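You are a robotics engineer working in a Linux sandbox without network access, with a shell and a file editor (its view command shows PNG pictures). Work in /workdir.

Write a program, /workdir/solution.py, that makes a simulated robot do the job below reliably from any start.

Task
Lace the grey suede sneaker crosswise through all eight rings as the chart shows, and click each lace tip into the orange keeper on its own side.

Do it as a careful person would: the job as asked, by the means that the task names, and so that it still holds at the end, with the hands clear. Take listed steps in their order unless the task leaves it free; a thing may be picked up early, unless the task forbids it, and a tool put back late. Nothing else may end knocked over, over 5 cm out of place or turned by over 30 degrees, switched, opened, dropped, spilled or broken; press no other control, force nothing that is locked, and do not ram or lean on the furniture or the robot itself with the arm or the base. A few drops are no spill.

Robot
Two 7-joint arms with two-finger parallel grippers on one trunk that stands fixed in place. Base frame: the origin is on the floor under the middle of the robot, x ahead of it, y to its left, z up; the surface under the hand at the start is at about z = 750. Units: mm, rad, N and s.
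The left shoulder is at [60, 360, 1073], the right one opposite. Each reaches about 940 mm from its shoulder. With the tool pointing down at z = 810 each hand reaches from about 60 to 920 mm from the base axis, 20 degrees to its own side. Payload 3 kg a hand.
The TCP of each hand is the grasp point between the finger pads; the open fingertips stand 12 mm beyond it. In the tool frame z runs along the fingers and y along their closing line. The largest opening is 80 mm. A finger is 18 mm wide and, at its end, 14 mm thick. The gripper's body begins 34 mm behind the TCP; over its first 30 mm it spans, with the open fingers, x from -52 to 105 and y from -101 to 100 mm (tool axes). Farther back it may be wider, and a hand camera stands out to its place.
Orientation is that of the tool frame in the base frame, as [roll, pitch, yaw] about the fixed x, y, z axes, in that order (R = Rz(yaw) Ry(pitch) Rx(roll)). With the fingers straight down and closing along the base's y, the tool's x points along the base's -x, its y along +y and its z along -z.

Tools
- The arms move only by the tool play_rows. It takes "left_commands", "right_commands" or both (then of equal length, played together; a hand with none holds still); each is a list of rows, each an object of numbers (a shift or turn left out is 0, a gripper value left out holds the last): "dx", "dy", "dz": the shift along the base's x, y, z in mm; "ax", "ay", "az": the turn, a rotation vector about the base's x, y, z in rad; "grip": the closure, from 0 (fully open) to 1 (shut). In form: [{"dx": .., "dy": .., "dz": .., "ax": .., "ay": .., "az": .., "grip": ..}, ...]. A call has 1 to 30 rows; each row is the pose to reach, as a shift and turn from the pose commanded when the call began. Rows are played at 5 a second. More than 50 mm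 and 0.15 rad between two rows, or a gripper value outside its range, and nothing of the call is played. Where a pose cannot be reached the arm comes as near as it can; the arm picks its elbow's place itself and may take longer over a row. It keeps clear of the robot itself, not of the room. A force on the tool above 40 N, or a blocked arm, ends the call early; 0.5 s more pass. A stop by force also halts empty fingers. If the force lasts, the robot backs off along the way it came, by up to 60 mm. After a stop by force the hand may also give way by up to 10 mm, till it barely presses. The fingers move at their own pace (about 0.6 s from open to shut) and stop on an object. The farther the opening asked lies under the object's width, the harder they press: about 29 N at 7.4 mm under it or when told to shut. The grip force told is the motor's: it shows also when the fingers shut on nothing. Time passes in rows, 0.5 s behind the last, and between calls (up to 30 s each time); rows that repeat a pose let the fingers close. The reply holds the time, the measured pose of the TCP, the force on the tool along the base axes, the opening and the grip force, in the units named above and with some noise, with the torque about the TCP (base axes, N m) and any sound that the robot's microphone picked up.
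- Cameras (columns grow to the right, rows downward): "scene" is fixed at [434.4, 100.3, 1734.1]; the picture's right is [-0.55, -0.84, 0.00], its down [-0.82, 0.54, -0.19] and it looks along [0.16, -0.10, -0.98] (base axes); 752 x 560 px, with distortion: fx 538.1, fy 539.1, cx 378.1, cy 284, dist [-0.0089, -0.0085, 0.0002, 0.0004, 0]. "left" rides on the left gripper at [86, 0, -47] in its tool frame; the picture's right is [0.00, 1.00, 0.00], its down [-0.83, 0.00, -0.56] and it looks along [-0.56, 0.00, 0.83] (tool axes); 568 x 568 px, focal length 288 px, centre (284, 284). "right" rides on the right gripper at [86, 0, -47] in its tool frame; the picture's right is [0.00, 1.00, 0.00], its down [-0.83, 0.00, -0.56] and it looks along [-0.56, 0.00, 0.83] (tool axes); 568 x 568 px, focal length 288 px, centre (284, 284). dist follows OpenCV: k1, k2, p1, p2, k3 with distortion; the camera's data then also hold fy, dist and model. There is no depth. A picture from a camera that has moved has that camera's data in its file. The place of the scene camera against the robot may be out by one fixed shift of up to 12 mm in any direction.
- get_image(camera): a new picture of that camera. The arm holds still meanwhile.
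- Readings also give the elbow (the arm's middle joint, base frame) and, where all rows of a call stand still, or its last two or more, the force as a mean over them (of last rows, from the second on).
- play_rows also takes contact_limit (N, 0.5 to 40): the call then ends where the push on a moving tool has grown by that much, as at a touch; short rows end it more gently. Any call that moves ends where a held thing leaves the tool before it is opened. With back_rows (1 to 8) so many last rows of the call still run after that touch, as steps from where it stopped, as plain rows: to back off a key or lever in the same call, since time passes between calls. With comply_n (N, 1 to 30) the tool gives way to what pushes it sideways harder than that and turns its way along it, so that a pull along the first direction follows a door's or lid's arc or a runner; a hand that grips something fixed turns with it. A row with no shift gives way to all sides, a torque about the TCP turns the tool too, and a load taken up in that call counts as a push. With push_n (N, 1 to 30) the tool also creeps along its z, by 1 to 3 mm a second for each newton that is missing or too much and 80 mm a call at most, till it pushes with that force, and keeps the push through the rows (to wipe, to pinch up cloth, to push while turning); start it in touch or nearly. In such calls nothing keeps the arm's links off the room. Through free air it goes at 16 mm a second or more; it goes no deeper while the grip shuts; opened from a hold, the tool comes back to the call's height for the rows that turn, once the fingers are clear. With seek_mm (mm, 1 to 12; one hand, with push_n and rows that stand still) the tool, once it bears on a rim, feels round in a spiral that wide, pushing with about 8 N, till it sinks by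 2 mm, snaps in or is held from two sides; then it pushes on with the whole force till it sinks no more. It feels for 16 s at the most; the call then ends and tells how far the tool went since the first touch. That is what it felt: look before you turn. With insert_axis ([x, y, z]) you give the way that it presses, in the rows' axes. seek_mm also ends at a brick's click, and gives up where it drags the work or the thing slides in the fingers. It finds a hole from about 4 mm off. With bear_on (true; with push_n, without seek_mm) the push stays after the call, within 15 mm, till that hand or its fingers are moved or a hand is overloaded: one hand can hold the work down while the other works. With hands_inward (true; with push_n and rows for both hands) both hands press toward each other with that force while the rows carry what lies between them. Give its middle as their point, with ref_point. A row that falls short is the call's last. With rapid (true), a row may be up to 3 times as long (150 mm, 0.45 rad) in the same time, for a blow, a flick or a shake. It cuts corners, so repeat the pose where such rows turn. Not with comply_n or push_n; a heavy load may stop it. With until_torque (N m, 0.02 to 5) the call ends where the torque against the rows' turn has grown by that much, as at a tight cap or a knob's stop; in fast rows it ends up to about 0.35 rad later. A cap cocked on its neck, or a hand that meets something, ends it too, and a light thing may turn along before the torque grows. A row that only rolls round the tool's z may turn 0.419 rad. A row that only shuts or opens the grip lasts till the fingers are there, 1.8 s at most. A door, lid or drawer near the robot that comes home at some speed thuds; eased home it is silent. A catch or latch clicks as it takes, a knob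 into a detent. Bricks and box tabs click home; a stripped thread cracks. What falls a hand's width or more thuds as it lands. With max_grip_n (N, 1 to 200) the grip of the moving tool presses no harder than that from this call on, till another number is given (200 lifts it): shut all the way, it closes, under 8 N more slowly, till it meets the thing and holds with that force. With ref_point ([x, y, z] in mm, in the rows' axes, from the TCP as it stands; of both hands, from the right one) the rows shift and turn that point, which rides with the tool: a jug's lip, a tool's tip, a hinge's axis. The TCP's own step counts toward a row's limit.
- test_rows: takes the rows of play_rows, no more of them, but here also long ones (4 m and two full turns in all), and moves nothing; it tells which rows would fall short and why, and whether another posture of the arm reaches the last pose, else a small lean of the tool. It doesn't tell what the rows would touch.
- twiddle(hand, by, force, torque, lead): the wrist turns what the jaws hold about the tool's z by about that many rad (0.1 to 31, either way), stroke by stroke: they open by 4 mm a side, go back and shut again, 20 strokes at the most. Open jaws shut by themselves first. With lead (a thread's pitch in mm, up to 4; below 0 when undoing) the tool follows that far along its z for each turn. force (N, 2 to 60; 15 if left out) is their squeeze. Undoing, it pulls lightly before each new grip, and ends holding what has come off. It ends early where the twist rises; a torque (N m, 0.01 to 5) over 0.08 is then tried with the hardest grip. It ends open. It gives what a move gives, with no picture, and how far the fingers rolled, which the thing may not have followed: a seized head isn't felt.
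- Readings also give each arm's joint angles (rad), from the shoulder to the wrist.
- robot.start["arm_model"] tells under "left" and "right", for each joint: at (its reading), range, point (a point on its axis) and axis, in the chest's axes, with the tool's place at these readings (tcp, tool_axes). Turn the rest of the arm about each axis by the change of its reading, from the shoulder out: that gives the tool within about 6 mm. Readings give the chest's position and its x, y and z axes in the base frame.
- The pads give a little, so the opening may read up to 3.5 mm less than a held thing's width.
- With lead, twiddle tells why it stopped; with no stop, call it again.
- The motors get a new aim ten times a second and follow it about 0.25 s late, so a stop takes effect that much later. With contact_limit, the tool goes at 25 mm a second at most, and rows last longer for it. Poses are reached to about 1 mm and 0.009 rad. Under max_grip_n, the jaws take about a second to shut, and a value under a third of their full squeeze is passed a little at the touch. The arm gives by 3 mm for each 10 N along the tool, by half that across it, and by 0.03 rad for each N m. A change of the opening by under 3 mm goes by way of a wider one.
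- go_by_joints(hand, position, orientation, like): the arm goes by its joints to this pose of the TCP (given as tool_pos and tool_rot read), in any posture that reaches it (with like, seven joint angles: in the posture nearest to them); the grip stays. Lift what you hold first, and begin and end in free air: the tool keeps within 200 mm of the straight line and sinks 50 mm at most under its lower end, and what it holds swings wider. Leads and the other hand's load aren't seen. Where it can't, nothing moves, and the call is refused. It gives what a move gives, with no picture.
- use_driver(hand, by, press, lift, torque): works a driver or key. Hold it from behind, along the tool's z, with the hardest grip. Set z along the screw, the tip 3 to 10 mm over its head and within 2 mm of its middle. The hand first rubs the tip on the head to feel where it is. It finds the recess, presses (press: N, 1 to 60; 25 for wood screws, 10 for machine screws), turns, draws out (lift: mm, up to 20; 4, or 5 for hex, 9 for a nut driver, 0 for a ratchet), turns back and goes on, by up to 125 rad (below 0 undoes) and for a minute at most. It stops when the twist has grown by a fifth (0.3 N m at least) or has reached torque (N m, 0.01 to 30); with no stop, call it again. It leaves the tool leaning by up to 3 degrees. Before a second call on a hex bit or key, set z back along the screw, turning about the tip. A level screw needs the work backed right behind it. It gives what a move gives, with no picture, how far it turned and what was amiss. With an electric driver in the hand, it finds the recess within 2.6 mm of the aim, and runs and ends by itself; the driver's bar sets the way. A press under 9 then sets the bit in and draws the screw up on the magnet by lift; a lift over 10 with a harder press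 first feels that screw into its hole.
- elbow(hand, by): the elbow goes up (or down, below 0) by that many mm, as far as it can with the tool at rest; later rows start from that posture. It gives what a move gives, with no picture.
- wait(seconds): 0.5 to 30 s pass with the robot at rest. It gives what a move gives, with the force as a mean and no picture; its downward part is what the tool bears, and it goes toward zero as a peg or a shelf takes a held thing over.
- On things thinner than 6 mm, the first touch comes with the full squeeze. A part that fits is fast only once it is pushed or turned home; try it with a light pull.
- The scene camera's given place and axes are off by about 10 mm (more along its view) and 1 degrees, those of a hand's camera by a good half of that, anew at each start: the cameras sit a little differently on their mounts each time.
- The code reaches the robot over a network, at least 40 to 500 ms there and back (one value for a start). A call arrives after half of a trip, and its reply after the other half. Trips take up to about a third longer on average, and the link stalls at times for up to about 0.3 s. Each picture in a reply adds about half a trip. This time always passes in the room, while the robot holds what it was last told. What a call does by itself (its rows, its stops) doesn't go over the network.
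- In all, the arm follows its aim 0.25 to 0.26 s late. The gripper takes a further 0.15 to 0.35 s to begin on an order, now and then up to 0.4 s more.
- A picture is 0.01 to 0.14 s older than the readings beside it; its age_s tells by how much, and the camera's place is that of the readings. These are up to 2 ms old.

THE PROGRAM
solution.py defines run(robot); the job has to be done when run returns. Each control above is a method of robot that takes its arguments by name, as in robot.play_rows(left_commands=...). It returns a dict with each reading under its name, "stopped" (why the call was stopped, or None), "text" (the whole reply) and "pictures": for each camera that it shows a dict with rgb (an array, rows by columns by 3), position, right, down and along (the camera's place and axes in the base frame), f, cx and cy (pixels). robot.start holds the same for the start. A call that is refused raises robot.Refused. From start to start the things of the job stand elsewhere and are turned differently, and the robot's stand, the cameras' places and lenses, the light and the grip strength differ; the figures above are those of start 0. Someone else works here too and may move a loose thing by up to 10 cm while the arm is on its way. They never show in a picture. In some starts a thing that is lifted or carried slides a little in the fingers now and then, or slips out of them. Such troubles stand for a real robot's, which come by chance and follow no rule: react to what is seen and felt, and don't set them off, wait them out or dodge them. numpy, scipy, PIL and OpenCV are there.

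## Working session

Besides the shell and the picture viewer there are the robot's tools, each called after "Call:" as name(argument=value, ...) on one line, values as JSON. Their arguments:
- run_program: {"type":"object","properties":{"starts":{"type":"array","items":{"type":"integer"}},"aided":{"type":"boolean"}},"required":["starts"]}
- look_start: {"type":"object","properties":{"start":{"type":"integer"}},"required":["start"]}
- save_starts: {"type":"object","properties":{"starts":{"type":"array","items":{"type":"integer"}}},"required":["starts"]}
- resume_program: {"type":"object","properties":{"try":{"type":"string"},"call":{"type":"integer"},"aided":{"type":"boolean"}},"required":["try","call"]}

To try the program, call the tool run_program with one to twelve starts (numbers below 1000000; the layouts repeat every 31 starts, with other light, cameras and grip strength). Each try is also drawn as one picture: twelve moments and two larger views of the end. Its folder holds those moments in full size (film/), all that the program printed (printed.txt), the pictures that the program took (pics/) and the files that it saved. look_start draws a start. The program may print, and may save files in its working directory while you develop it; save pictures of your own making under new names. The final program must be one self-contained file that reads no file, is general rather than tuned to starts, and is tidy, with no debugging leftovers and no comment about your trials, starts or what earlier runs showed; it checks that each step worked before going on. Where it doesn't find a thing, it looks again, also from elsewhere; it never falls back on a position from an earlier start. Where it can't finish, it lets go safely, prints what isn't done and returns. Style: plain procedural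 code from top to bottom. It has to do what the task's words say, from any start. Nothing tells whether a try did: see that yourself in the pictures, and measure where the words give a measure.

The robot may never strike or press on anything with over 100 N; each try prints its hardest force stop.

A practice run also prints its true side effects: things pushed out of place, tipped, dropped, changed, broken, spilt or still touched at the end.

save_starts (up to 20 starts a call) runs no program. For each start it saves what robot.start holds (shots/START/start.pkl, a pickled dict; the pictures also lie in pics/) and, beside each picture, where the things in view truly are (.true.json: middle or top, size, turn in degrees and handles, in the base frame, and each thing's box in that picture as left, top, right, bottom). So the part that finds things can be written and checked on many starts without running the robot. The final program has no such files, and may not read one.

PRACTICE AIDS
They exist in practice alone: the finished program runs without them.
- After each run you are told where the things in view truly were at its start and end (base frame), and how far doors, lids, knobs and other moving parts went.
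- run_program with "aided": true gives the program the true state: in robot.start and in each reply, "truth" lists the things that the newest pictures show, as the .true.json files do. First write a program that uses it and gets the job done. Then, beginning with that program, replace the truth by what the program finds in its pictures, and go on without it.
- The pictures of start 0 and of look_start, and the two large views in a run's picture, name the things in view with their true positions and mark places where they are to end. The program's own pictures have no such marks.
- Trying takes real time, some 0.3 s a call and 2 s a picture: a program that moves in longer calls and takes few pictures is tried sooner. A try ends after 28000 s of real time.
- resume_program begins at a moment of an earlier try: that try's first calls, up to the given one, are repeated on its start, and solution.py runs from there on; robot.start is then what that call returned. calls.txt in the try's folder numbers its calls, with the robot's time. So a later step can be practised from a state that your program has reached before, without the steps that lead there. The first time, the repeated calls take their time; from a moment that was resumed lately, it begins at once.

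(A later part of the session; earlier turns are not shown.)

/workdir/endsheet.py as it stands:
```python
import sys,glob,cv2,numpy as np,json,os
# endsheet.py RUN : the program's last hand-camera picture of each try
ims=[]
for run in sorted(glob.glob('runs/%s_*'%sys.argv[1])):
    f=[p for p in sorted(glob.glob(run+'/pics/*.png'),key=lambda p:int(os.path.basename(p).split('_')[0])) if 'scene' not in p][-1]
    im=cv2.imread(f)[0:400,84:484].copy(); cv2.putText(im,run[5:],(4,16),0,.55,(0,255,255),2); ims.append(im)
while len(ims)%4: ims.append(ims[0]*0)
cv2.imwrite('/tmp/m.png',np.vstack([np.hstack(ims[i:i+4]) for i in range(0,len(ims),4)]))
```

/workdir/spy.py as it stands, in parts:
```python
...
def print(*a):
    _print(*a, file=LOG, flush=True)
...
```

Call:
run_program(starts=[131,132,149,137,133,129,153,124,126,128,134,135])

```text
start 131: the program ran to its end; ended at 1371 s after 646 calls; force stops 0; side effects: none; picture: runs/034_start131/film.png
truly, at the start (base frame, mm): white shoelace middle [712.0, -110.0, 757.0]; brass lace tip middle [637.0, -34.0, 753.0], turned -129.0 degrees; white shoelace middle [559.0, -302.0, 757.0]; brass lace tip middle [468.0, -245.0, 753.0], turned -129.0 degrees; grey suede sneaker middle [628.0, -200.0, 812.0], turned -129.0 degrees; lacing chart middle [875.0, -382.0, 892.0], turned -147.0 degrees
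truly, at the end (base frame, mm): white shoelace middle [635.0, -188.0, 840.0]; brass lace tip middle [670.0, -217.0, 883.0], turned -98.0 degrees; white shoelace middle [622.0, -223.0, 828.0]; brass lace tip middle [654.0, -238.0, 883.0], turned -157.0 degrees
truly, parts that move: brown card box lid flap turns from 90 (shut) to 0 (open) degrees: 0 at the start, 0 to 0 on the way, 0 at the end; brown card box right lid wing turns from 90 (shut) to 0 (open) degrees: 0 at the start, 0 to 0 on the way, 0 at the end; brown card box lid turns from 90 (shut) to 0 (open) degrees: 0 at the start, 0 to 0 on the way, 0 at the end; brown card box left lid wing turns from 90 (shut) to 0 (open) degrees: 0 at the start, 0 to 0 on the way, 0 at the end; brown card box right back ear turns from 90 (shut) to 0 (open) degrees: 0 at the start, 0 to 0 on the way, 0 at the end; brown card box back wall turns from 90 (shut) to 0 (open) degrees: -0 at the start, -0 to -0 on the way, -0 at the end; brown card box left back ear turns from 90 (shut) to 0 (open) degrees: 0 at the start, 0 to 0 on the way, 0 at the end

start 132: the program ran to its end; ended at 1258 s after 621 calls; force stops 0; side effects: none; picture: runs/034_start132/film.png
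truly, at the start (base frame, mm): white shoelace middle [727.0, -104.0, 757.0]; brass lace tip middle [656.0, -24.0, 753.0], turned -132.0 degrees; white shoelace middle [563.0, -287.0, 757.0]; brass lace tip middle [476.0, -225.0, 753.0], turned -132.0 degrees; grey suede sneaker middle [638.0, -189.0, 812.0], turned -132.0 degrees
truly, at the end (base frame, mm): white shoelace middle [659.0, -179.0, 828.0]; brass lace tip middle [684.0, -211.0, 883.0], turned -119.0 degrees; white shoelace middle [638.0, -214.0, 828.0]; brass lace tip middle [667.0, -231.0, 883.0], turned -126.0 degrees
truly, parts that move: brown card box lid flap turns from 90 (shut) to 0 (open) degrees: 0 at the start, 0 to 0 on the way, 0 at the end; brown card box right lid wing turns from 90 (shut) to 0 (open) degrees: 0 at the start, 0 to 0 on the way, 0 at the end; brown card box lid turns from 90 (shut) to 0 (open) degrees: 0 at the start, 0 to 0 on the way, 0 at the end; brown card box left lid wing turns from 90 (shut) to 0 (open) degrees: 0 at the start, 0 to 0 on the way, 0 at the end; brown card box right back ear turns from 90 (shut) to 0 (open) degrees: 0 at the start, 0 to 0 on the way, 0 at the end; brown card box back wall turns from 90 (shut) to 0 (open) degrees: -0 at the start, -0 to -0 on the way, -0 at the end; brown card box left back ear turns from 90 (shut) to 0 (open) degrees: 0 at the start, 0 to 0 on the way, 0 at the end; brown card box right side turns from 90 (shut) to 0 (open) degrees: 0 at the start, 0 to 0 on the way, 0 at the end

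start 149: the program ran to its end; ended at 1241 s after 622 calls; force stops 0; side effects: none; picture: runs/034_start149/film.png
truly, at the start (base frame, mm): white shoelace middle [807.0, -174.0, 757.0]; brass lace tip middle [777.0, -72.0, 753.0], turned -157.0 degrees; white shoelace middle [581.0, -270.0, 757.0]; brass lace tip middle [528.0, -177.0, 753.0], turned -157.0 degrees; grey suede sneaker middle [690.0, -213.0, 812.0], turned -157.0 degrees; lacing chart middle [914.0, -426.0, 892.0], turned -126.0 degrees
truly, at the end (base frame, mm): white shoelace middle [711.0, -207.0, 828.0]; brass lace tip middle [719.0, -247.0, 883.0], turned -163.0 degrees; white shoelace middle [675.0, -229.0, 829.0]; brass lace tip middle [695.0, -258.0, 883.0], turned -142.0 degrees
truly, parts that move: brown card box lid flap turns from 90 (shut) to 0 (open) degrees: 0 at the start, 0 to 0 on the way, 0 at the end; brown card box lid turns from 90 (shut) to 0 (open) degrees: 0 at the start, 0 to 0 on the way, 0 at the end; brown card box left lid wing turns from 90 (shut) to 0 (open) degrees: 0 at the start, 0 to 0 on the way, 0 at the end; brown card box right lid wing turns from 90 (shut) to 0 (open) degrees: 0 at the start, 0 to 0 on the way, 0 at the end

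start 137: the program ran to its end; ended at 1331 s after 721 calls; force stops 2, the hardest at 40 N; side effects: none; picture: runs/034_start137/film.png
truly, at the start (base frame, mm): white shoelace middle [740.0, -162.0, 757.0]; brass lace tip middle [701.0, -62.0, 753.0], turned -152.0 degrees; white shoelace middle [523.0, -277.0, 757.0]; brass lace tip middle [463.0, -189.0, 753.0], turned -152.0 degrees; grey suede sneaker middle [627.0, -211.0, 812.0], turned -152.0 degrees
truly, at the end (base frame, mm): white shoelace middle [643.0, -201.0, 837.0]; brass lace tip middle [660.0, -245.0, 883.0], turned 20.0 degrees; white shoelace middle [611.0, -217.0, 840.0]; brass lace tip middle [637.0, -257.0, 883.0], turned -52.0 degrees
truly, parts that move: brown card box lid flap turns from 90 (shut) to 0 (open) degrees: 0 at the start, 0 to 0 on the way, 0 at the end; brown card box right lid wing turns from 90 (shut) to 0 (open) degrees: 0 at the start, 0 to 0 on the way, 0 at the end; brown card box lid turns from 90 (shut) to 0 (open) degrees: 0 at the start, 0 to 0 on the way, 0 at the end; brown card box left lid wing turns from 90 (shut) to 0 (open) degrees: 0 at the start, 0 to 0 on the way, 0 at the end; brown card box right back ear turns from 90 (shut) to 0 (open) degrees: 0 at the start, 0 to 0 on the way, 0 at the end; brown card box back wall turns from 90 (shut) to 0 (open) degrees: -0 at the start, -0 to -0 on the way, -0 at the end; brown card box left back ear turns from 90 (shut) to 0 (open) degrees: 0 at the start, 0 to 0 on the way, 0 at the end
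Trying again: the fingers did not close on what they came for.

start 133: the program ran to its end; ended at 1052 s after 539 calls; force stops 1, the hardest at 40 N; side effects: none; picture: runs/034_start133/film.png
truly, at the start (base frame, mm): white shoelace middle [793.0, 112.0, 757.0]; brass lace tip middle [716.0, 186.0, 753.0], turned -127.0 degrees; white shoelace middle [645.0, -84.0, 757.0]; brass lace tip middle [552.0, -29.0, 753.0], turned -127.0 degrees; grey suede sneaker middle [711.0, 20.0, 812.0], turned -127.0 degrees; lacing chart middle [949.0, -189.0, 892.0], turned -131.0 degrees
truly, at the end (base frame, mm): white shoelace middle [735.0, 28.0, 829.0]; brass lace tip middle [758.0, 1.0, 883.0], turned -97.0 degrees; white shoelace middle [713.0, -6.0, 829.0]; brass lace tip middle [742.0, -20.0, 883.0], turned -163.0 degrees
truly, parts that move: brown card box lid flap turns from 90 (shut) to 0 (open) degrees: 0 at the start, 0 to 0 on the way, 0 at the end; brown card box right lid wing turns from 90 (shut) to 0 (open) degrees: 0 at the start, 0 to 0 on the way, 0 at the end; brown card box lid turns from 90 (shut) to 0 (open) degrees: 0 at the start, 0 to 0 on the way, 0 at the end; brown card box left lid wing turns from 90 (shut) to 0 (open) degrees: 0 at the start, 0 to 0 on the way, 0 at the end; brown card box back wall turns from 90 (shut) to 0 (open) degrees: -0 at the start, -0 to -0 on the way, -0 at the end; brown card box right back ear turns from 90 (shut) to 0 (open) degrees: 0 at the start, 0 to 0 on the way, 0 at the end; brown card box left back ear turns from 90 (shut) to 0 (open) degrees: 0 at the start, 0 to 0 on the way, 0 at the end; brown card box right side turns from 90 (shut) to 0 (open) degrees: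 0 at the start, 0 to 0 on the way, 0 at the end

start 129: the program ran to its end; ended at 1157 s after 549 calls; force stops 0; side effects: none; picture: runs/034_start129/film.png
truly, at the start (base frame, mm): white shoelace middle [766.0, 9.0, 757.0]; brass lace tip middle [699.0, 93.0, 753.0], turned -135.0 degrees; white shoelace middle [591.0, -164.0, 757.0]; brass lace tip middle [508.0, -97.0, 753.0], turned -135.0 degrees; grey suede sneaker middle [672.0, -71.0, 812.0], turned -135.0 degrees; lacing chart middle [910.0, -336.0, 892.0], turned -123.0 degrees
truly, at the end (base frame, mm): white shoelace middle [693.0, -66.0, 829.0]; brass lace tip middle [713.0, -94.0, 883.0], turned 160.0 degrees; white shoelace middle [663.0, -91.0, 830.0]; brass lace tip middle [695.0, -112.0, 883.0], turned 175.0 degrees
truly, parts that move: brown card box lid flap turns from 90 (shut) to 0 (open) degrees: 0 at the start, 0 to 0 on the way, 0 at the end; brown card box right lid wing turns from 90 (shut) to 0 (open) degrees: 0 at the start, 0 to 0 on the way, 0 at the end; brown card box lid turns from 90 (shut) to 0 (open) degrees: 0 at the start, 0 to 0 on the way, 0 at the end; brown card box left lid wing turns from 90 (shut) to 0 (open) degrees: 0 at the start, 0 to 0 on the way, 0 at the end; brown card box right back ear turns from 90 (shut) to 0 (open) degrees: 0 at the start, 0 to 0 on the way, 0 at the end; brown card box back wall turns from 90 (shut) to 0 (open) degrees: -0 at the start, -0 to -0 on the way, -0 at the end; brown card box left back ear turns from 90 (shut) to 0 (open) degrees: 0 at the start, 0 to 0 on the way, 0 at the end; brown card box right side turns from 90 (shut) to 0 (open) degrees: 0 at the start, 0 to 0 on the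 way, 0 at the end

start 153: the program ran to its end; ended at 1095 s after 556 calls; force stops 0; side effects: none; picture: runs/034_start153/film.png
truly, at the start (base frame, mm): white shoelace middle [729.0, 79.0, 757.0]; brass lace tip middle [642.0, 140.0, 753.0], turned -119.0 degrees; white shoelace middle [612.0, -137.0, 757.0]; brass lace tip middle [513.0, -97.0, 753.0], turned -119.0 degrees; grey suede sneaker middle [662.0, -25.0, 812.0], turned -119.0 degrees; lacing chart middle [891.0, -209.0, 892.0], turned -125.0 degrees
truly, at the end (base frame, mm): white shoelace middle [673.0, -10.0, 830.0]; brass lace tip middle [708.0, -34.0, 883.0], turned -32.0 degrees; white shoelace middle [664.0, -47.0, 829.0]; brass lace tip middle [695.0, -57.0, 883.0], turned -88.0 degrees
truly, parts that move: brown card box lid flap turns from 90 (shut) to 0 (open) degrees: 0 at the start, 0 to 0 on the way, 0 at the end; brown card box lid turns from 90 (shut) to 0 (open) degrees: 0 at the start, 0 to 0 on the way, 0 at the end; brown card box left lid wing turns from 90 (shut) to 0 (open) degrees: 0 at the start, 0 to 0 on the way, 0 at the end; brown card box back wall turns from 90 (shut) to 0 (open) degrees: -0 at the start, -0 to -0 on the way, -0 at the end; brown card box left back ear turns from 90 (shut) to 0 (open) degrees: 0 at the start, 0 to 0 on the way, 0 at the end; brown card box right lid wing turns from 90 (shut) to 0 (open) degrees: 0 at the start, 0 to 0 on the way, 0 at the end; brown card box right back ear turns from 90 (shut) to 0 (open) degrees: 0 at the start, 0 to 0 on the way, 0 at the end; brown card box right side turns from 90 (shut) to 0 (open) degrees: 0 at the start, 0 to 0 on the way, 0 at the end

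start 124: the program ran to its end; ended at 3079 s after 1565 calls; force stops 0; side effects: none; picture: runs/034_start124/film.png
truly, at the start (base frame, mm): white shoelace middle [752.0, 16.0, 757.0]; brass lace tip middle [714.0, 117.0, 753.0], turned -153.0 degrees; white shoelace middle [534.0, -96.0, 757.0]; brass lace tip middle [474.0, -7.0, 753.0], turned -153.0 degrees; grey suede sneaker middle [639.0, -31.0, 812.0], turned -153.0 degrees; brown card box lid flap middle [884.0, 254.0, 751.0], turned to 0.0 degrees (shut 90.0, open 0.0); lacing chart middle [812.0, -266.0, 892.0], turned -125.0 degrees; brown card box right lid wing middle [875.0, 387.0, 751.0], turned to 0.0 degrees (shut 90.0, open 0.0)
truly, at the end (base frame, mm): white shoelace middle [670.0, 46.0, 807.0]; brass lace tip middle [748.0, 254.0, 753.0], turned -165.0 degrees; white shoelace middle [629.0, -38.0, 838.0]; brass lace tip middle [718.0, -85.0, 804.0], turned -126.0 degrees
truly, parts that move: brown card box lid flap turns from 90 (shut) to 0 (open) degrees: 0 at the start, 0 to 0 on the way, 0 at the end; brown card box right lid wing turns from 90 (shut) to 0 (open) degrees: 0 at the start, 0 to 0 on the way, 0 at the end; brown card box lid turns from 90 (shut) to 0 (open) degrees: 0 at the start, 0 to 0 on the way, 0 at the end; brown card box left lid wing turns from 90 (shut) to 0 (open) degrees: 0 at the start, 0 to 0 on the way, 0 at the end; brown card box back wall turns from 90 (shut) to 0 (open) degrees: -0 at the start, -0 to -0 on the way, -0 at the end; brown card box left back ear turns from 90 (shut) to 0 (open) degrees: 0 at the start, 0 to 0 on the way, 0 at the end; brown card box right back ear turns from 90 (shut) to 0 (open)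 degrees: 0 at the start, 0 to 0 on the way, 0 at the end; brown card box right side turns from 90 (shut) to 0 (open) degrees: 0 at the start, 0 to 0 on the way, 0 at the end
Trying again: the fingers did not close on what they came for.
Trying again: a lace tip is not to be seen.
Trying again: a lace tip lies where the hand cannot take it.
Trying again: a lace tip lies where the hand cannot take it.
Trying again: a lace tip lies where the hand cannot take it.
Trying again: a lace tip lies where the hand cannot take it.
Trying again: a lace tip lies where the hand cannot take it.
Trying again: a lace tip lies where the hand cannot take it.
Trying again: a lace tip lies where the hand cannot take it.
Trying again: a lace tip lies where the hand cannot take it.
Trying again: a lace tip lies where the hand cannot take it.
Trying again: a lace tip lies where the hand cannot take it.
Trying again: a lace tip lies where the hand cannot take it.
Trying again: a lace tip lies where the hand cannot take it.
Trying again: a lace tip lies where the hand cannot take it.
Not done: the left end is through 4 of its 4 rings, and its tip is not in the keeper.
Not done: the right end is through 4 of its 4 rings, and its tip is not in the keeper.

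start 126: the program ran to its end; ended at 1200 s after 640 calls; force stops 0; side effects: none; picture: runs/034_start126/film.png
truly, at the start (base frame, mm): white shoelace middle [621.0, -41.0, 757.0]; brass lace tip middle [537.0, 26.0, 753.0], turned -122.0 degrees; white shoelace middle [490.0, -249.0, 757.0]; brass lace tip middle [393.0, -203.0, 753.0], turned -122.0 degrees; lacing chart middle [738.0, -333.0, 892.0], turned -141.0 degrees; grey suede sneaker middle [547.0, -140.0, 812.0], turned -122.0 degrees; brown card box lid flap middle [884.0, 183.0, 751.0], turned to 0.0 degrees (shut 90.0, open 0.0); brown card box right lid wing middle [875.0, 317.0, 751.0], turned to 0.0 degrees (shut 90.0, open 0.0)
truly, at the end (base frame, mm): white shoelace middle [578.0, -117.0, 829.0]; brass lace tip middle [602.0, -143.0, 883.0], turned -134.0 degrees; white shoelace middle [554.0, -147.0, 831.0]; brass lace tip middle [586.0, -163.0, 883.0], turned -96.0 degrees
truly, parts that move: brown card box lid flap turns from 90 (shut) to 0 (open) degrees: 0 at the start, 0 to 0 on the way, 0 at the end; brown card box right lid wing turns from 90 (shut) to 0 (open) degrees: 0 at the start, 0 to 0 on the way, 0 at the end; brown card box lid turns from 90 (shut) to 0 (open) degrees: 0 at the start, 0 to 0 on the way, 0 at the end; brown card box left lid wing turns from 90 (shut) to 0 (open) degrees: 0 at the start, 0 to 0 on the way, 0 at the end; brown card box right back ear turns from 90 (shut) to 0 (open) degrees: 0 at the start, 0 to 0 on the way, 0 at the end; brown card box back wall turns from 90 (shut) to 0 (open) degrees: -0 at the start, -0 to -0 on the way, -0 at the end; brown card box left back ear turns from 90 (shut) to 0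 (open) degrees: 0 at the start, 0 to 0 on the way, 0 at the end; brown card box right side turns from 90 (shut) to 0 (open) degrees: 0 at the start, 0 to 0 on the way, 0 at the end
Trying again: something is in the way of the fingers.

start 128: the program ran to its end; ended at 1173 s after 552 calls; force stops 0; side effects: none; picture: runs/034_start128/film.png
truly, at the start (base frame, mm): white shoelace middle [719.0, -60.0, 757.0]; brass lace tip middle [686.0, 42.0, 753.0], turned -156.0 degrees; white shoelace middle [494.0, -160.0, 757.0]; brass lace tip middle [440.0, -68.0, 753.0], turned -156.0 degrees; grey suede sneaker middle [603.0, -101.0, 812.0], turned -156.0 degrees; brown card box lid flap middle [884.0, 254.0, 751.0], turned to 0.0 degrees (shut 90.0, open 0.0); lacing chart middle [884.0, -247.0, 892.0], turned -123.0 degrees
truly, at the end (base frame, mm): white shoelace middle [628.0, -108.0, 828.0]; brass lace tip middle [635.0, -141.0, 883.0], turned 160.0 degrees; white shoelace middle [593.0, -124.0, 829.0]; brass lace tip middle [612.0, -151.0, 883.0], turned -161.0 degrees
truly, parts that move: brown card box lid flap turns from 90 (shut) to 0 (open) degrees: 0 at the start, 0 to 0 on the way, 0 at the end; brown card box lid turns from 90 (shut) to 0 (open) degrees: 0 at the start, 0 to 0 on the way, 0 at the end; brown card box left lid wing turns from 90 (shut) to 0 (open) degrees: 0 at the start, 0 to 0 on the way, 0 at the end; brown card box right lid wing turns from 90 (shut) to 0 (open) degrees: 0 at the start, 0 to 0 on the way, 0 at the end; brown card box back wall turns from 90 (shut) to 0 (open) degrees: -0 at the start, -0 to -0 on the way, -0 at the end; brown card box left back ear turns from 90 (shut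) to 0 (open) degrees: 0 at the start, 0 to 0 on the way, 0 at the end; brown card box right back ear turns from 90 (shut) to 0 (open) degrees: 0 at the start, 0 to 0 on the way, 0 at the end; brown card box left side turns from 90 (shut) to 0 (open) degrees: 0 at the start, 0 to 0 on the way, 0 at the end

start 134: the program ran to its end; ended at 1179 s after 573 calls; force stops 0; side effects: none; picture: runs/034_start134/film.png
truly, at the start (base frame, mm): white shoelace middle [739.0, 42.0, 757.0]; brass lace tip middle [660.0, 115.0, 753.0], turned -127.0 degrees; white shoelace middle [592.0, -155.0, 757.0]; brass lace tip middle [500.0, -102.0, 753.0], turned -127.0 degrees; lacing chart middle [848.0, -261.0, 892.0], turned -136.0 degrees; grey suede sneaker middle [658.0, -51.0, 812.0], turned -127.0 degrees
truly, at the end (base frame, mm): white shoelace middle [678.0, -44.0, 829.0]; brass lace tip middle [702.0, -68.0, 883.0], turned 128.0 degrees; white shoelace middle [653.0, -74.0, 829.0]; brass lace tip middle [687.0, -89.0, 883.0], turned -152.0 degrees
truly, parts that move: brown card box lid flap turns from 90 (shut) to 0 (open) degrees: 0 at the start, 0 to 0 on the way, 0 at the end; brown card box lid turns from 90 (shut) to 0 (open) degrees: 0 at the start, 0 to 0 on the way, 0 at the end; brown card box left lid wing turns from 90 (shut) to 0 (open) degrees: 0 at the start, 0 to 0 on the way, 0 at the end; brown card box right lid wing turns from 90 (shut) to 0 (open) degrees: 0 at the start, 0 to 0 on the way, 0 at the end; brown card box right back ear turns from 90 (shut) to 0 (open) degrees: 0 at the start, 0 to 0 on the way, 0 at the end; brown card box back wall turns from 90 (shut) to 0 (open) degrees: -0 at the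 start, -0 to -0 on the way, -0 at the end; brown card box left back ear turns from 90 (shut) to 0 (open) degrees: 0 at the start, 0 to 0 on the way, 0 at the end

start 135: the program ran to its end; ended at 1040 s after 522 calls; force stops 0; side effects: none; picture: runs/034_start135/film.png
truly, at the start (base frame, mm): white shoelace middle [707.0, -3.0, 757.0]; brass lace tip middle [620.0, 59.0, 753.0], turned -119.0 degrees; white shoelace middle [588.0, -218.0, 757.0]; brass lace tip middle [489.0, -178.0, 753.0], turned -119.0 degrees; grey suede sneaker middle [639.0, -106.0, 812.0], turned -119.0 degrees
truly, at the end (base frame, mm): white shoelace middle [647.0, -90.0, 831.0]; brass lace tip middle [685.0, -117.0, 883.0], turned 171.0 degrees; white shoelace middle [631.0, -126.0, 829.0]; brass lace tip middle [672.0, -140.0, 883.0], turned -151.0 degrees
truly, parts that move: brown card box lid flap turns from 90 (shut) to 0 (open) degrees: 0 at the start, 0 to 0 on the way, 0 at the end; brown card box right lid wing turns from 90 (shut) to 0 (open) degrees: 0 at the start, 0 to 0 on the way, 0 at the end; brown card box lid turns from 90 (shut) to 0 (open) degrees: 0 at the start, 0 to 0 on the way, 0 at the end; brown card box left lid wing turns from 90 (shut) to 0 (open) degrees: 0 at the start, 0 to 0 on the way, 0 at the end; brown card box right back ear turns from 90 (shut) to 0 (open) degrees: 0 at the start, 0 to 0 on the way, 0 at the end; brown card box back wall turns from 90 (shut) to 0 (open) degrees: -0 at the start, -0 to -0 on the way, -0 at the end; brown card box left back ear turns from 90 (shut) to 0 (open) degrees: 0 at the start, 0 to 0 on the way, 0 at the end; brown card box right side turns from 90 (shut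) to 0 (open) degrees: 0 at the start, 0 to 0 on the way, 0 at the end
```

```bash
cd /workdir; python3 endsheet.py 034; ls runs/034_start124; ls runs/034_start124/pics | wc -l; sed -n '1,3p;480,484p' runs/034_start124/calls.txt | cut -c1-300
```

```text
calls.txt
film
film.png
pics
printed.txt
solution.py
1158
1 2.8 s play_rows
2 5.5 s play_rows
3 5.9 s get_image
480 1079.9 s get_image
481 1081.9 s play_rows
482 1082.2 s get_image
483 1084.1 s play_rows
484 1084.5 s get_image
```

View /tmp/m.png

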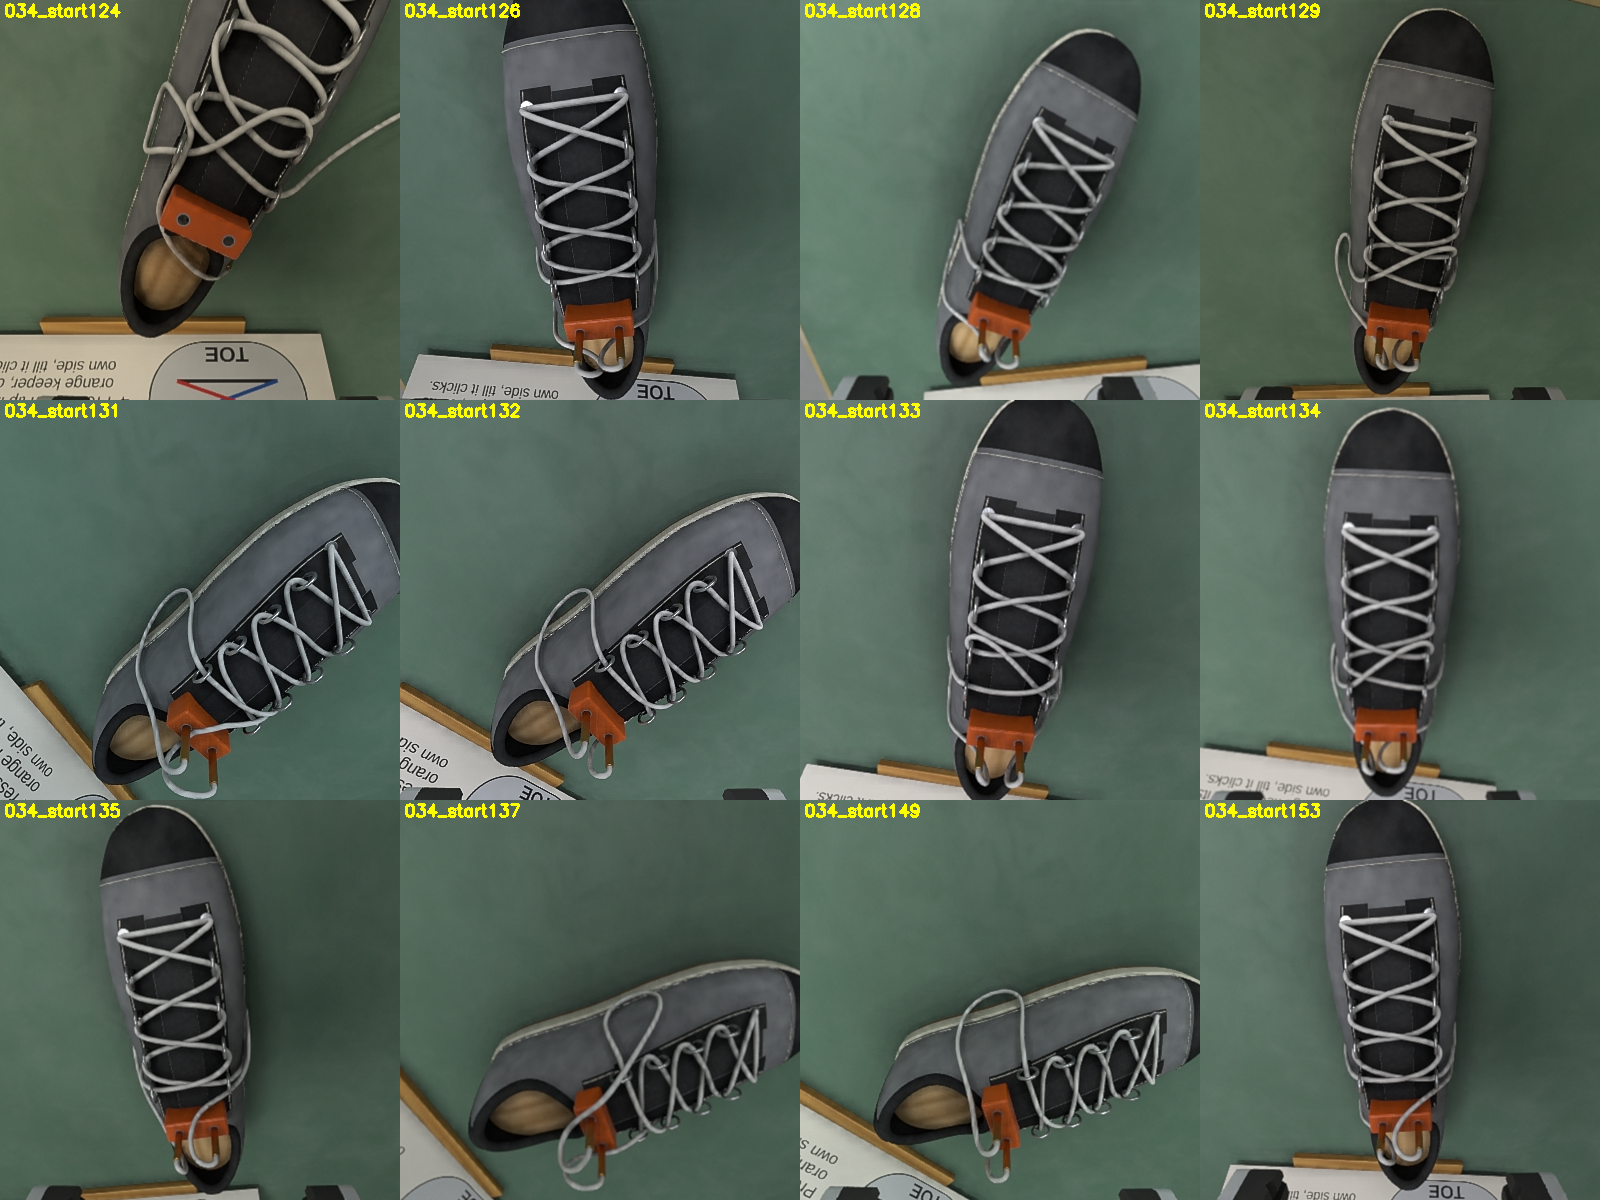

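```bash
cd /workdir && awk 'NR>=455 && NR<=560 {printf "%s:%s:%s ", $1, $2, substr($4,1,1)}' runs/034_start124/calls.txt; echo; python3 - <<'EOF'
import glob,os
calls=[l.split() for l in open('runs/034_start124/calls.txt')]
ns=[int(c[0]) for c in calls if c[3]=='get_image']
fs=sorted((f for f in glob.glob('runs/034_start124/pics/*.png') if not os.path.basename(f).startswith('000')),key=lambda f:int(os.path.basename(f).split('_')[0]))
print(len(ns),len(fs)); print([(n,os.path.basename(f)) for n,f in zip(ns,fs) if 470<n<600][:40])
EOF
```

```text
455:1031.0:p 456:1032.5:p 457:1033.9:p 458:1040.0:p 459:1042.4:p 460:1042.8:g 461:1044.8:p 462:1045.2:g 463:1047.3:p 464:1047.6:g 465:1049.6:p 466:1050.1:g 467:1052.4:p 468:1054.8:p 469:1056.3:p 470:1057.8:p 471:1060.2:p 472:1061.4:p 473:1063.3:w 474:1064.7:p 475:1066.6:p 476:1072.2:p 477:1072.6:g 478:1074.7:p 479:1079.5:p 480:1079.9:g 481:1081.9:p 482:1082.2:g 483:1084.1:p 484:1084.5:g 485:1086.5:p 486:1086.9:g 487:1090.5:p 488:1090.9:g 489:1093.0:p 490:1093.4:g 491:1098.5:p 492:1098.8:g 493:1100.9:p 494:1101.3:g 495:1106.8:p 496:1108.7:p 497:1109.1:g 498:1111.1:p 499:1111.5:g 500:1113.1:p 501:1118.0:p 502:1120.8:p 503:1121.2:g 504:1123.2:p 505:1123.5:g 506:1128.8:p 507:1131.6:p 508:1132.0:g 509:1134.0:p 510:1134.4:g 511:1139.0:p 512:1139.4:g 513:1141.4:p 514:1141.8:g 515:1146.2:p 516:1146.6:g 517:1148.8:p 518:1152.7:p 519:1153.1:g 520:1155.1:p 521:1155.5:g 522:1160.3:p 523:1160.6:g 524:1162.6:p 525:1163.0:g 526:1167.7:p 527:1168.1:g 528:1170.2:p 529:1170.6:g 530:1174.8:p 531:1175.2:g 532:1177.2:p 533:1182.3:p 534:1182.7:g 535:1184.7:p 536:1185.1:g 537:1187.1:p 538:1187.5:g 539:1189.5:p 540:1189.9:g 541:1193.0:p 542:1193.3:g 543:1195.4:p 544:1195.7:g 545:1201.4:p 546:1201.8:g 547:1203.8:p 548:1204.2:g 549:1206.1:p 550:1206.4:g 551:1208.4:p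 552:1208.8:g 553:1211.9:p 554:1212.2:g 555:1214.5:p 556:1214.8:g 557:1219.3:p 558:1219.7:g 559:1221.9:p 560:1222.2:g 
576 576
[(477, '534_left.png'), (480, '537_left.png'), (482, '539_left.png'), (484, '541_left.png'), (486, '543_left.png'), (488, '546_left.png'), (490, '548_left.png'), (492, '550_left.png'), (494, '552_left.png'), (497, '555_left.png'), (499, '557_left.png'), (503, '561_left.png'), (505, '563_left.png'), (508, '566_left.png'), (510, '568_left.png'), (512, '570_left.png'), (514, '572_left.png'), (516, '575_left.png'), (519, '578_left.png'), (521, '580_left.png'), (523, '582_left.png'), (525, '584_left.png'), (527, '586_left.png'), (529, '588_left.png'), (531, '590_left.png'), (534, '593_left.png'), (536, '595_left.png'), (538, '597_left.png'), (540, '599_left.png'), (542, '601_left.png'), (544, '603_left.png'), (546, '605_left.png'), (548, '607_left.png'), (550, '609_left.png'), (552, '612_left.png'), (554, '614_left.png'), (556, '616_left.png'), (558, '618_left.png'), (560, '620_left.png'), (562, '622_left.png')]
```

```bash
cd /workdir && cat > fp.py <<'EOF'
import sys,glob,os,cv2,numpy as np
# fp.py RUN_start cols scale call ... : pictures of a try without log
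run='runs/'+sys.argv[1]; cols=int(sys.argv[2]); s=float(sys.argv[3])
ns=[int(l.split()[0]) for l in open(run+'/calls.txt') if 'get_image' in l]
fs=sorted((f for f in glob.glob(run+'/pics/*.png') if not os.path.basename(f).startswith('000')),key=lambda f:int(os.path.basename(f).split('_')[0]))
ims=[]
for a in sys.argv[4:]:
    n=min(ns,key=lambda k:abs(k-int(a))); im=cv2.resize(cv2.imread(fs[ns.index(n)])[:500,:568],None,fx=s,fy=s,interpolation=cv2.INTER_AREA)
    im=(255*(im/255.)**0.8).astype(np.uint8); cv2.putText(im,str(n),(4,16),0,.55,(0,255,255),2); ims.append(im)
while len(ims)%cols: ims.append(ims[0]*0)
cv2.imwrite('/tmp/m.png',np.vstack([np.hstack(ims[i:i+cols]) for i in range(0,len(ims),cols)]))
EOF
awk '$4=="wait"{printf "%s ",$1}' runs/034_start124/calls.txt; echo; awk 'NR>=560 && NR<=720 {printf "%s%s ", $1, substr($4,1,1)}' runs/034_start124/calls.txt | grep -o '\([0-9]*p \)\{4,\}' | cut -c1-120; python3 fp.py 034_start124 4 0.7 440 462 466 477 480 484 490 497
```

```text
473 574 653 727 798 873 950 1025 1105 1180 1257 1331 1407 1484 1559 
```

View /tmp/m.png

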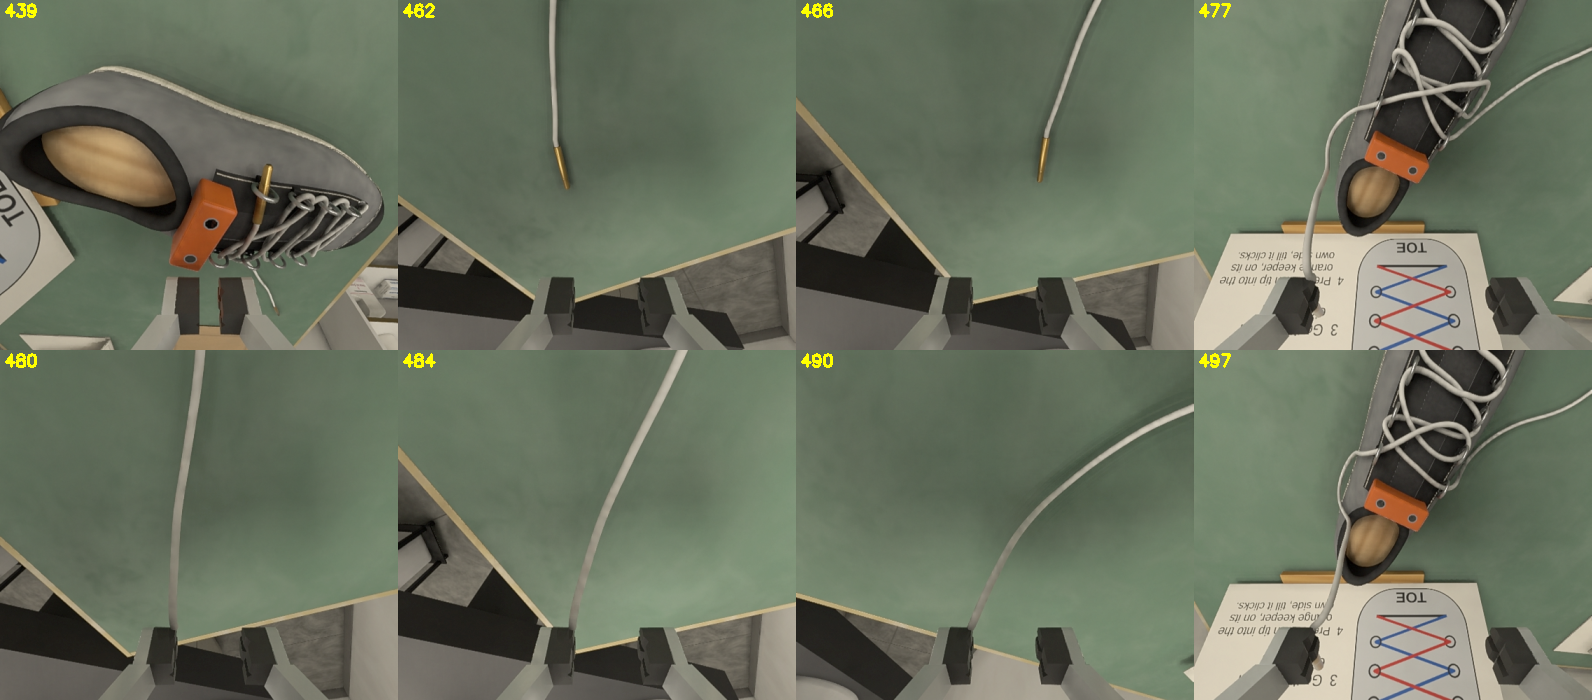

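```bash
cd /workdir && python3 fp.py 034_start124 4 0.62 503 508 512 516 523 531 548 570 && cp /tmp/m.png /tmp/a.png && python3 - <<'EOF'
import cv2,numpy as np
a=cv2.imread('/tmp/a.png')
z=[cv2.resize(cv2.imread(f'/workdir/runs/034_start124/pics/{n}_left.png')[370:500,x:x+130],(352,352),interpolation=cv2.INTER_CUBIC) for n,x in ((534,100),(537,180),(546,180),(555,100))]
z=(255*(np.hstack(z)/255.)**0.7).astype(np.uint8)
cv2.imwrite('/tmp/m.png',np.vstack([z[:,:a.shape[1]],a[:,:z.shape[1]]]))
EOF
```

```text
(no output)
```

View /tmp/m.png

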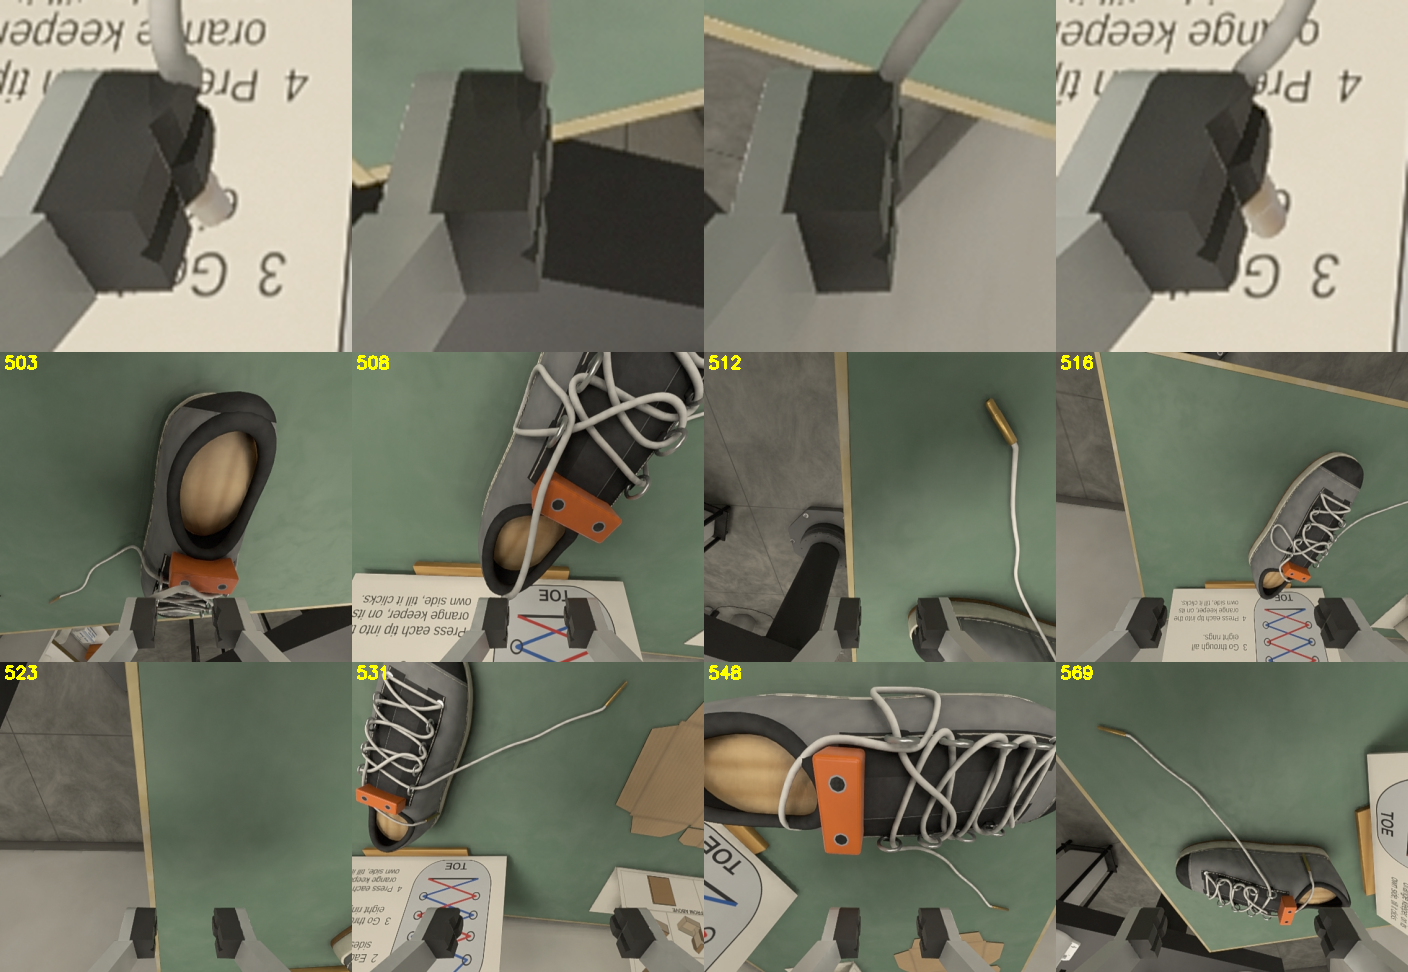

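```bash
cd /workdir && cat > /tmp/soft.py <<'EOF'
import sys,re,glob,collections
import numpy as np
res=collections.defaultdict(list)
for run in sorted(glob.glob('runs/03[123]_*')):
    L=open(run+'/log.txt').read().split('\n')
    M=[re.match(r'(\d+) t\d+ (\S*) ?p \[(.*?)\] az (\S+) F \[(.*?)\] w (\S+) g (\S+)',l) for l in L]
    for i,m in enumerate(M[1:-3],1):
        if m and M[i-1] and M[i+1] and M[i-1][2].startswith('lower_fingers') and m[2].startswith(('pinch','close_on')):
            j=i
            while M[j+1] and M[j+1][2]==m[2]: j+=1
            kind='lace' if 'haul' in m[2] else 'ring' if 'draw_out' in m[2] or float(m[3].split()[2])>50 else 'table'
            bad='not close' in L[j+1]; slip=any('slipped' in k for k in L[j:j+8])
            res[kind].append((float(m[6]),float(m[7]),float(M[j][6]),run[5:]+':'+m[1],'BAD' if bad else 'slip' if slip else ''))
for k,v in res.items():
    w=np.array([x[0] for x in v]); print(k,len(v),np.percentile(w,[0,1,5,50,95,100]))
    print('  ',[x for x in v if k=='lace' or x[0]<4.0 or x[4] or x[2]<3.45])
EOF
python3 /tmp/soft.py
```

```text
table 450 [0.    3.849 4.3   4.6   4.9   9.   ]
   [(3.8, 44.3, 3.7, '031_start33:573', ''), (2.9, 8.4, 1.4, '031_start37:652', 'BAD'), (4.6, 9.5, 3.4, '031_start41:137', ''), (4.1, 9.8, 3.2, '031_start41:544', ''), (4.6, 9.4, 3.1, '031_start41:569', 'slip'), (4.4, 8.8, 3.6, '032_start69:524', 'slip'), (2.9, 20.7, 2.9, '032_start69:571', 'slip'), (4.3, 6.3, 3.3, '032_start86:314', ''), (3.7, 39.9, 3.7, '032_start87:285', ''), (0.0, 0.1, 0.0, '032_start87:750', 'BAD'), (4.3, 8.8, 3.7, '032_start88:525', 'slip'), (3.9, 26.5, 3.8, '033_start105:320', ''), (4.3, 8.9, 3.4, '033_start107:575', ''), (4.3, 7.4, 3.4, '033_start109:393', ''), (4.1, 9.7, 3.4, '033_start110:519', 'slip'), (4.5, 9.1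, 3.8, '033_start123:526', 'slip')]
ring 290 [0.7   3.489 3.9   4.5   5.    6.8  ]
   [(4.1, 8.4, 3.1, '031_start33:410', ''), (3.7, 14.8, 3.9, '031_start33:472', ''), (3.4, 28.9, 3.4, '031_start37:359', ''), (4.4, 4.8, 3.3, '031_start39:241', ''), (4.1, 7.7, 3.3, '031_start39:497', ''), (3.9, 11.9, 3.8, '031_start39:552', ''), (4.1, 9.4, 3.1, '031_start41:462', ''), (3.9, 7.0, 3.5, '031_start42:233', ''), (3.8, 9.1, 3.5, '031_start46:169', ''), (4.1, 8.6, 3.4, '031_start46:225', ''), (3.8, 7.4, 3.2, '031_start49:58', ''), (3.5, 14.2, 3.4, '031_start51:59', ''), (3.8, 12.6, 3.9, '031_start51:304', ''), (3.9, 8.3, 3.3, '031_start54:302', ''), (3.6, 38.3, 3.6, '031_start54:463', ''), (3.8, 8.4, 3.5, '032_start62:355', ''), (3.9, 8.1, 3.6, '032_start67:124', ''), (4.1, 8.6, 3.4, '032_start69:165', ''), (3.9, 8.3, 3.7, '032_start75:464', ''), (3.8, 20.0, 3.7, '032_start81:60', ''), (4.1, 8.6, 3.3, '032_start86:294', ''), (3.6, 8.4, 3.6, '032_start87:92', ''), (0.7, 0.1, 0.7, '032_start87:212', 'BAD'), (6.8, 23.0, 6.7, '032_start87:233', 'BAD'), (4.2, 12.0, 3.3, '032_start88:303', ''), (4.1, 7.7, 3.3, '032_start88:473', ''), (3.8, 8.7, 3.4, '032_start91:58', ''), (4.0, 12.7, 3.4, '032_start91:329', ''), (4.0, 8.7, 3.4, '032_start91:385', ''), (4.1, 9.3, 3.3, '033_start105:228', ''), (4.1, 7.4, 3.4, '033_start105:411', ''), (3.9, 7.4, 3.4, '033_start107:176', ''), (3.9, 10.9, 3.7, '033_start109:113', ''), (4.1, 9.6, 3.1, '033_start110:63', ''), (3.3, 44.8, 3.1, '033_start110:175', ''), (3.9, 44.8, 3.5, '033_start110:237', ''), (4.2, 8.3, 3.4, '033_start112:175', ''), (4.3, 7.2, 3.1, '033_start112:229', ''), (3.8, 7.6, 3.6, '033_start115:374', ''), (4.2, 7.1, 3.3, '033_start121:122', ''), (4.3, 7.0, 3.4, '033_start121:243', ''), (4.1, 9.1, 3.4, '033_start94:185', ''), (4.0, 9.6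, 3.1, '033_start94:246', '')]
lace 11 [0.  0.  0.  2.4 3.8 4.6]
   [(3.0, 7.8, 2.1, '031_start49:448', ''), (4.6, 7.2, 4.7, '031_start49:495', ''), (2.8, 7.5, 2.1, '031_start50:513', ''), (0.0, 0.0, 0.0, '031_start50:784', 'BAD'), (0.1, 0.2, 0.1, '031_start50:850', 'BAD'), (0.0, 5.5, 0.0, '031_start50:925', 'BAD'), (2.1, 8.0, 1.5, '032_start81:625', ''), (2.4, 9.2, 2.1, '032_start81:687', ''), (1.0, 38.1, 1.0, '032_start87:262', ''), (2.7, 9.0, 2.3, '033_start109:234', ''), (2.7, 9.0, 2.6, '033_start114:530', '')]
```

```bash
cd /workdir && cat p1.py p2.py p3.py | cmp - solution.py && cmp solution.py old/final_034.py && wc -l p1.py p2.py p3.py && cat mk.sh && cat /tmp/ed.py && cat x_short.py
```

```text
  505 p1.py
  829 p2.py
  132 p3.py
 1466 total
#!/bin/bash
# mk.sh xfile [run call]
cd /workdir
{ cat p1.py p2.py; [ -f p3.py ] && sed 's/^def run(robot)/def main(robot)/' p3.py; 
if [ -n "$2" ]; then echo; echo "ST = $(python3 -c "
from off import *
st=states('runs/$2'); print(repr(st[max(k for k in st if k<=$3)]))")"; fi
[ "$1" != "-" ] && cat $1; cat spy.py; } > solution.py
python3 -c "import ast;ast.parse(open('solution.py').read())"
def sub(f, a, b):
    s=open(f).read(); assert s.count(a)==1, (f, s.count(a), a[:60]); open(f,'w').write(s.replace(a,b))
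def fn(f, name, new):
    import re
    s=open(f).read(); m=re.search(r'^def %s\(.*?(?=^\n\n(?:def |# ---|[A-Z_]+ =)|\Z)'%name, s, re.S|re.M); assert m, name
    open(f,'w').write(s[:m.start()]+(new.strip('\n')+'\n' if new else '')+s[m.end()+(0 if new else 2):])

_rgp = rear_grasp_pose
def rear_grasp_pose(tip, upright, yaw=0):
    p, a = _rgp(tip, upright, yaw)
    j = DEV.job
    if upright and j.ends[-1].clicked and int(j.gains['left'][0] * 1e4) % 2:
        p = p + 8 * level(tip.axis)
    return p, a
```

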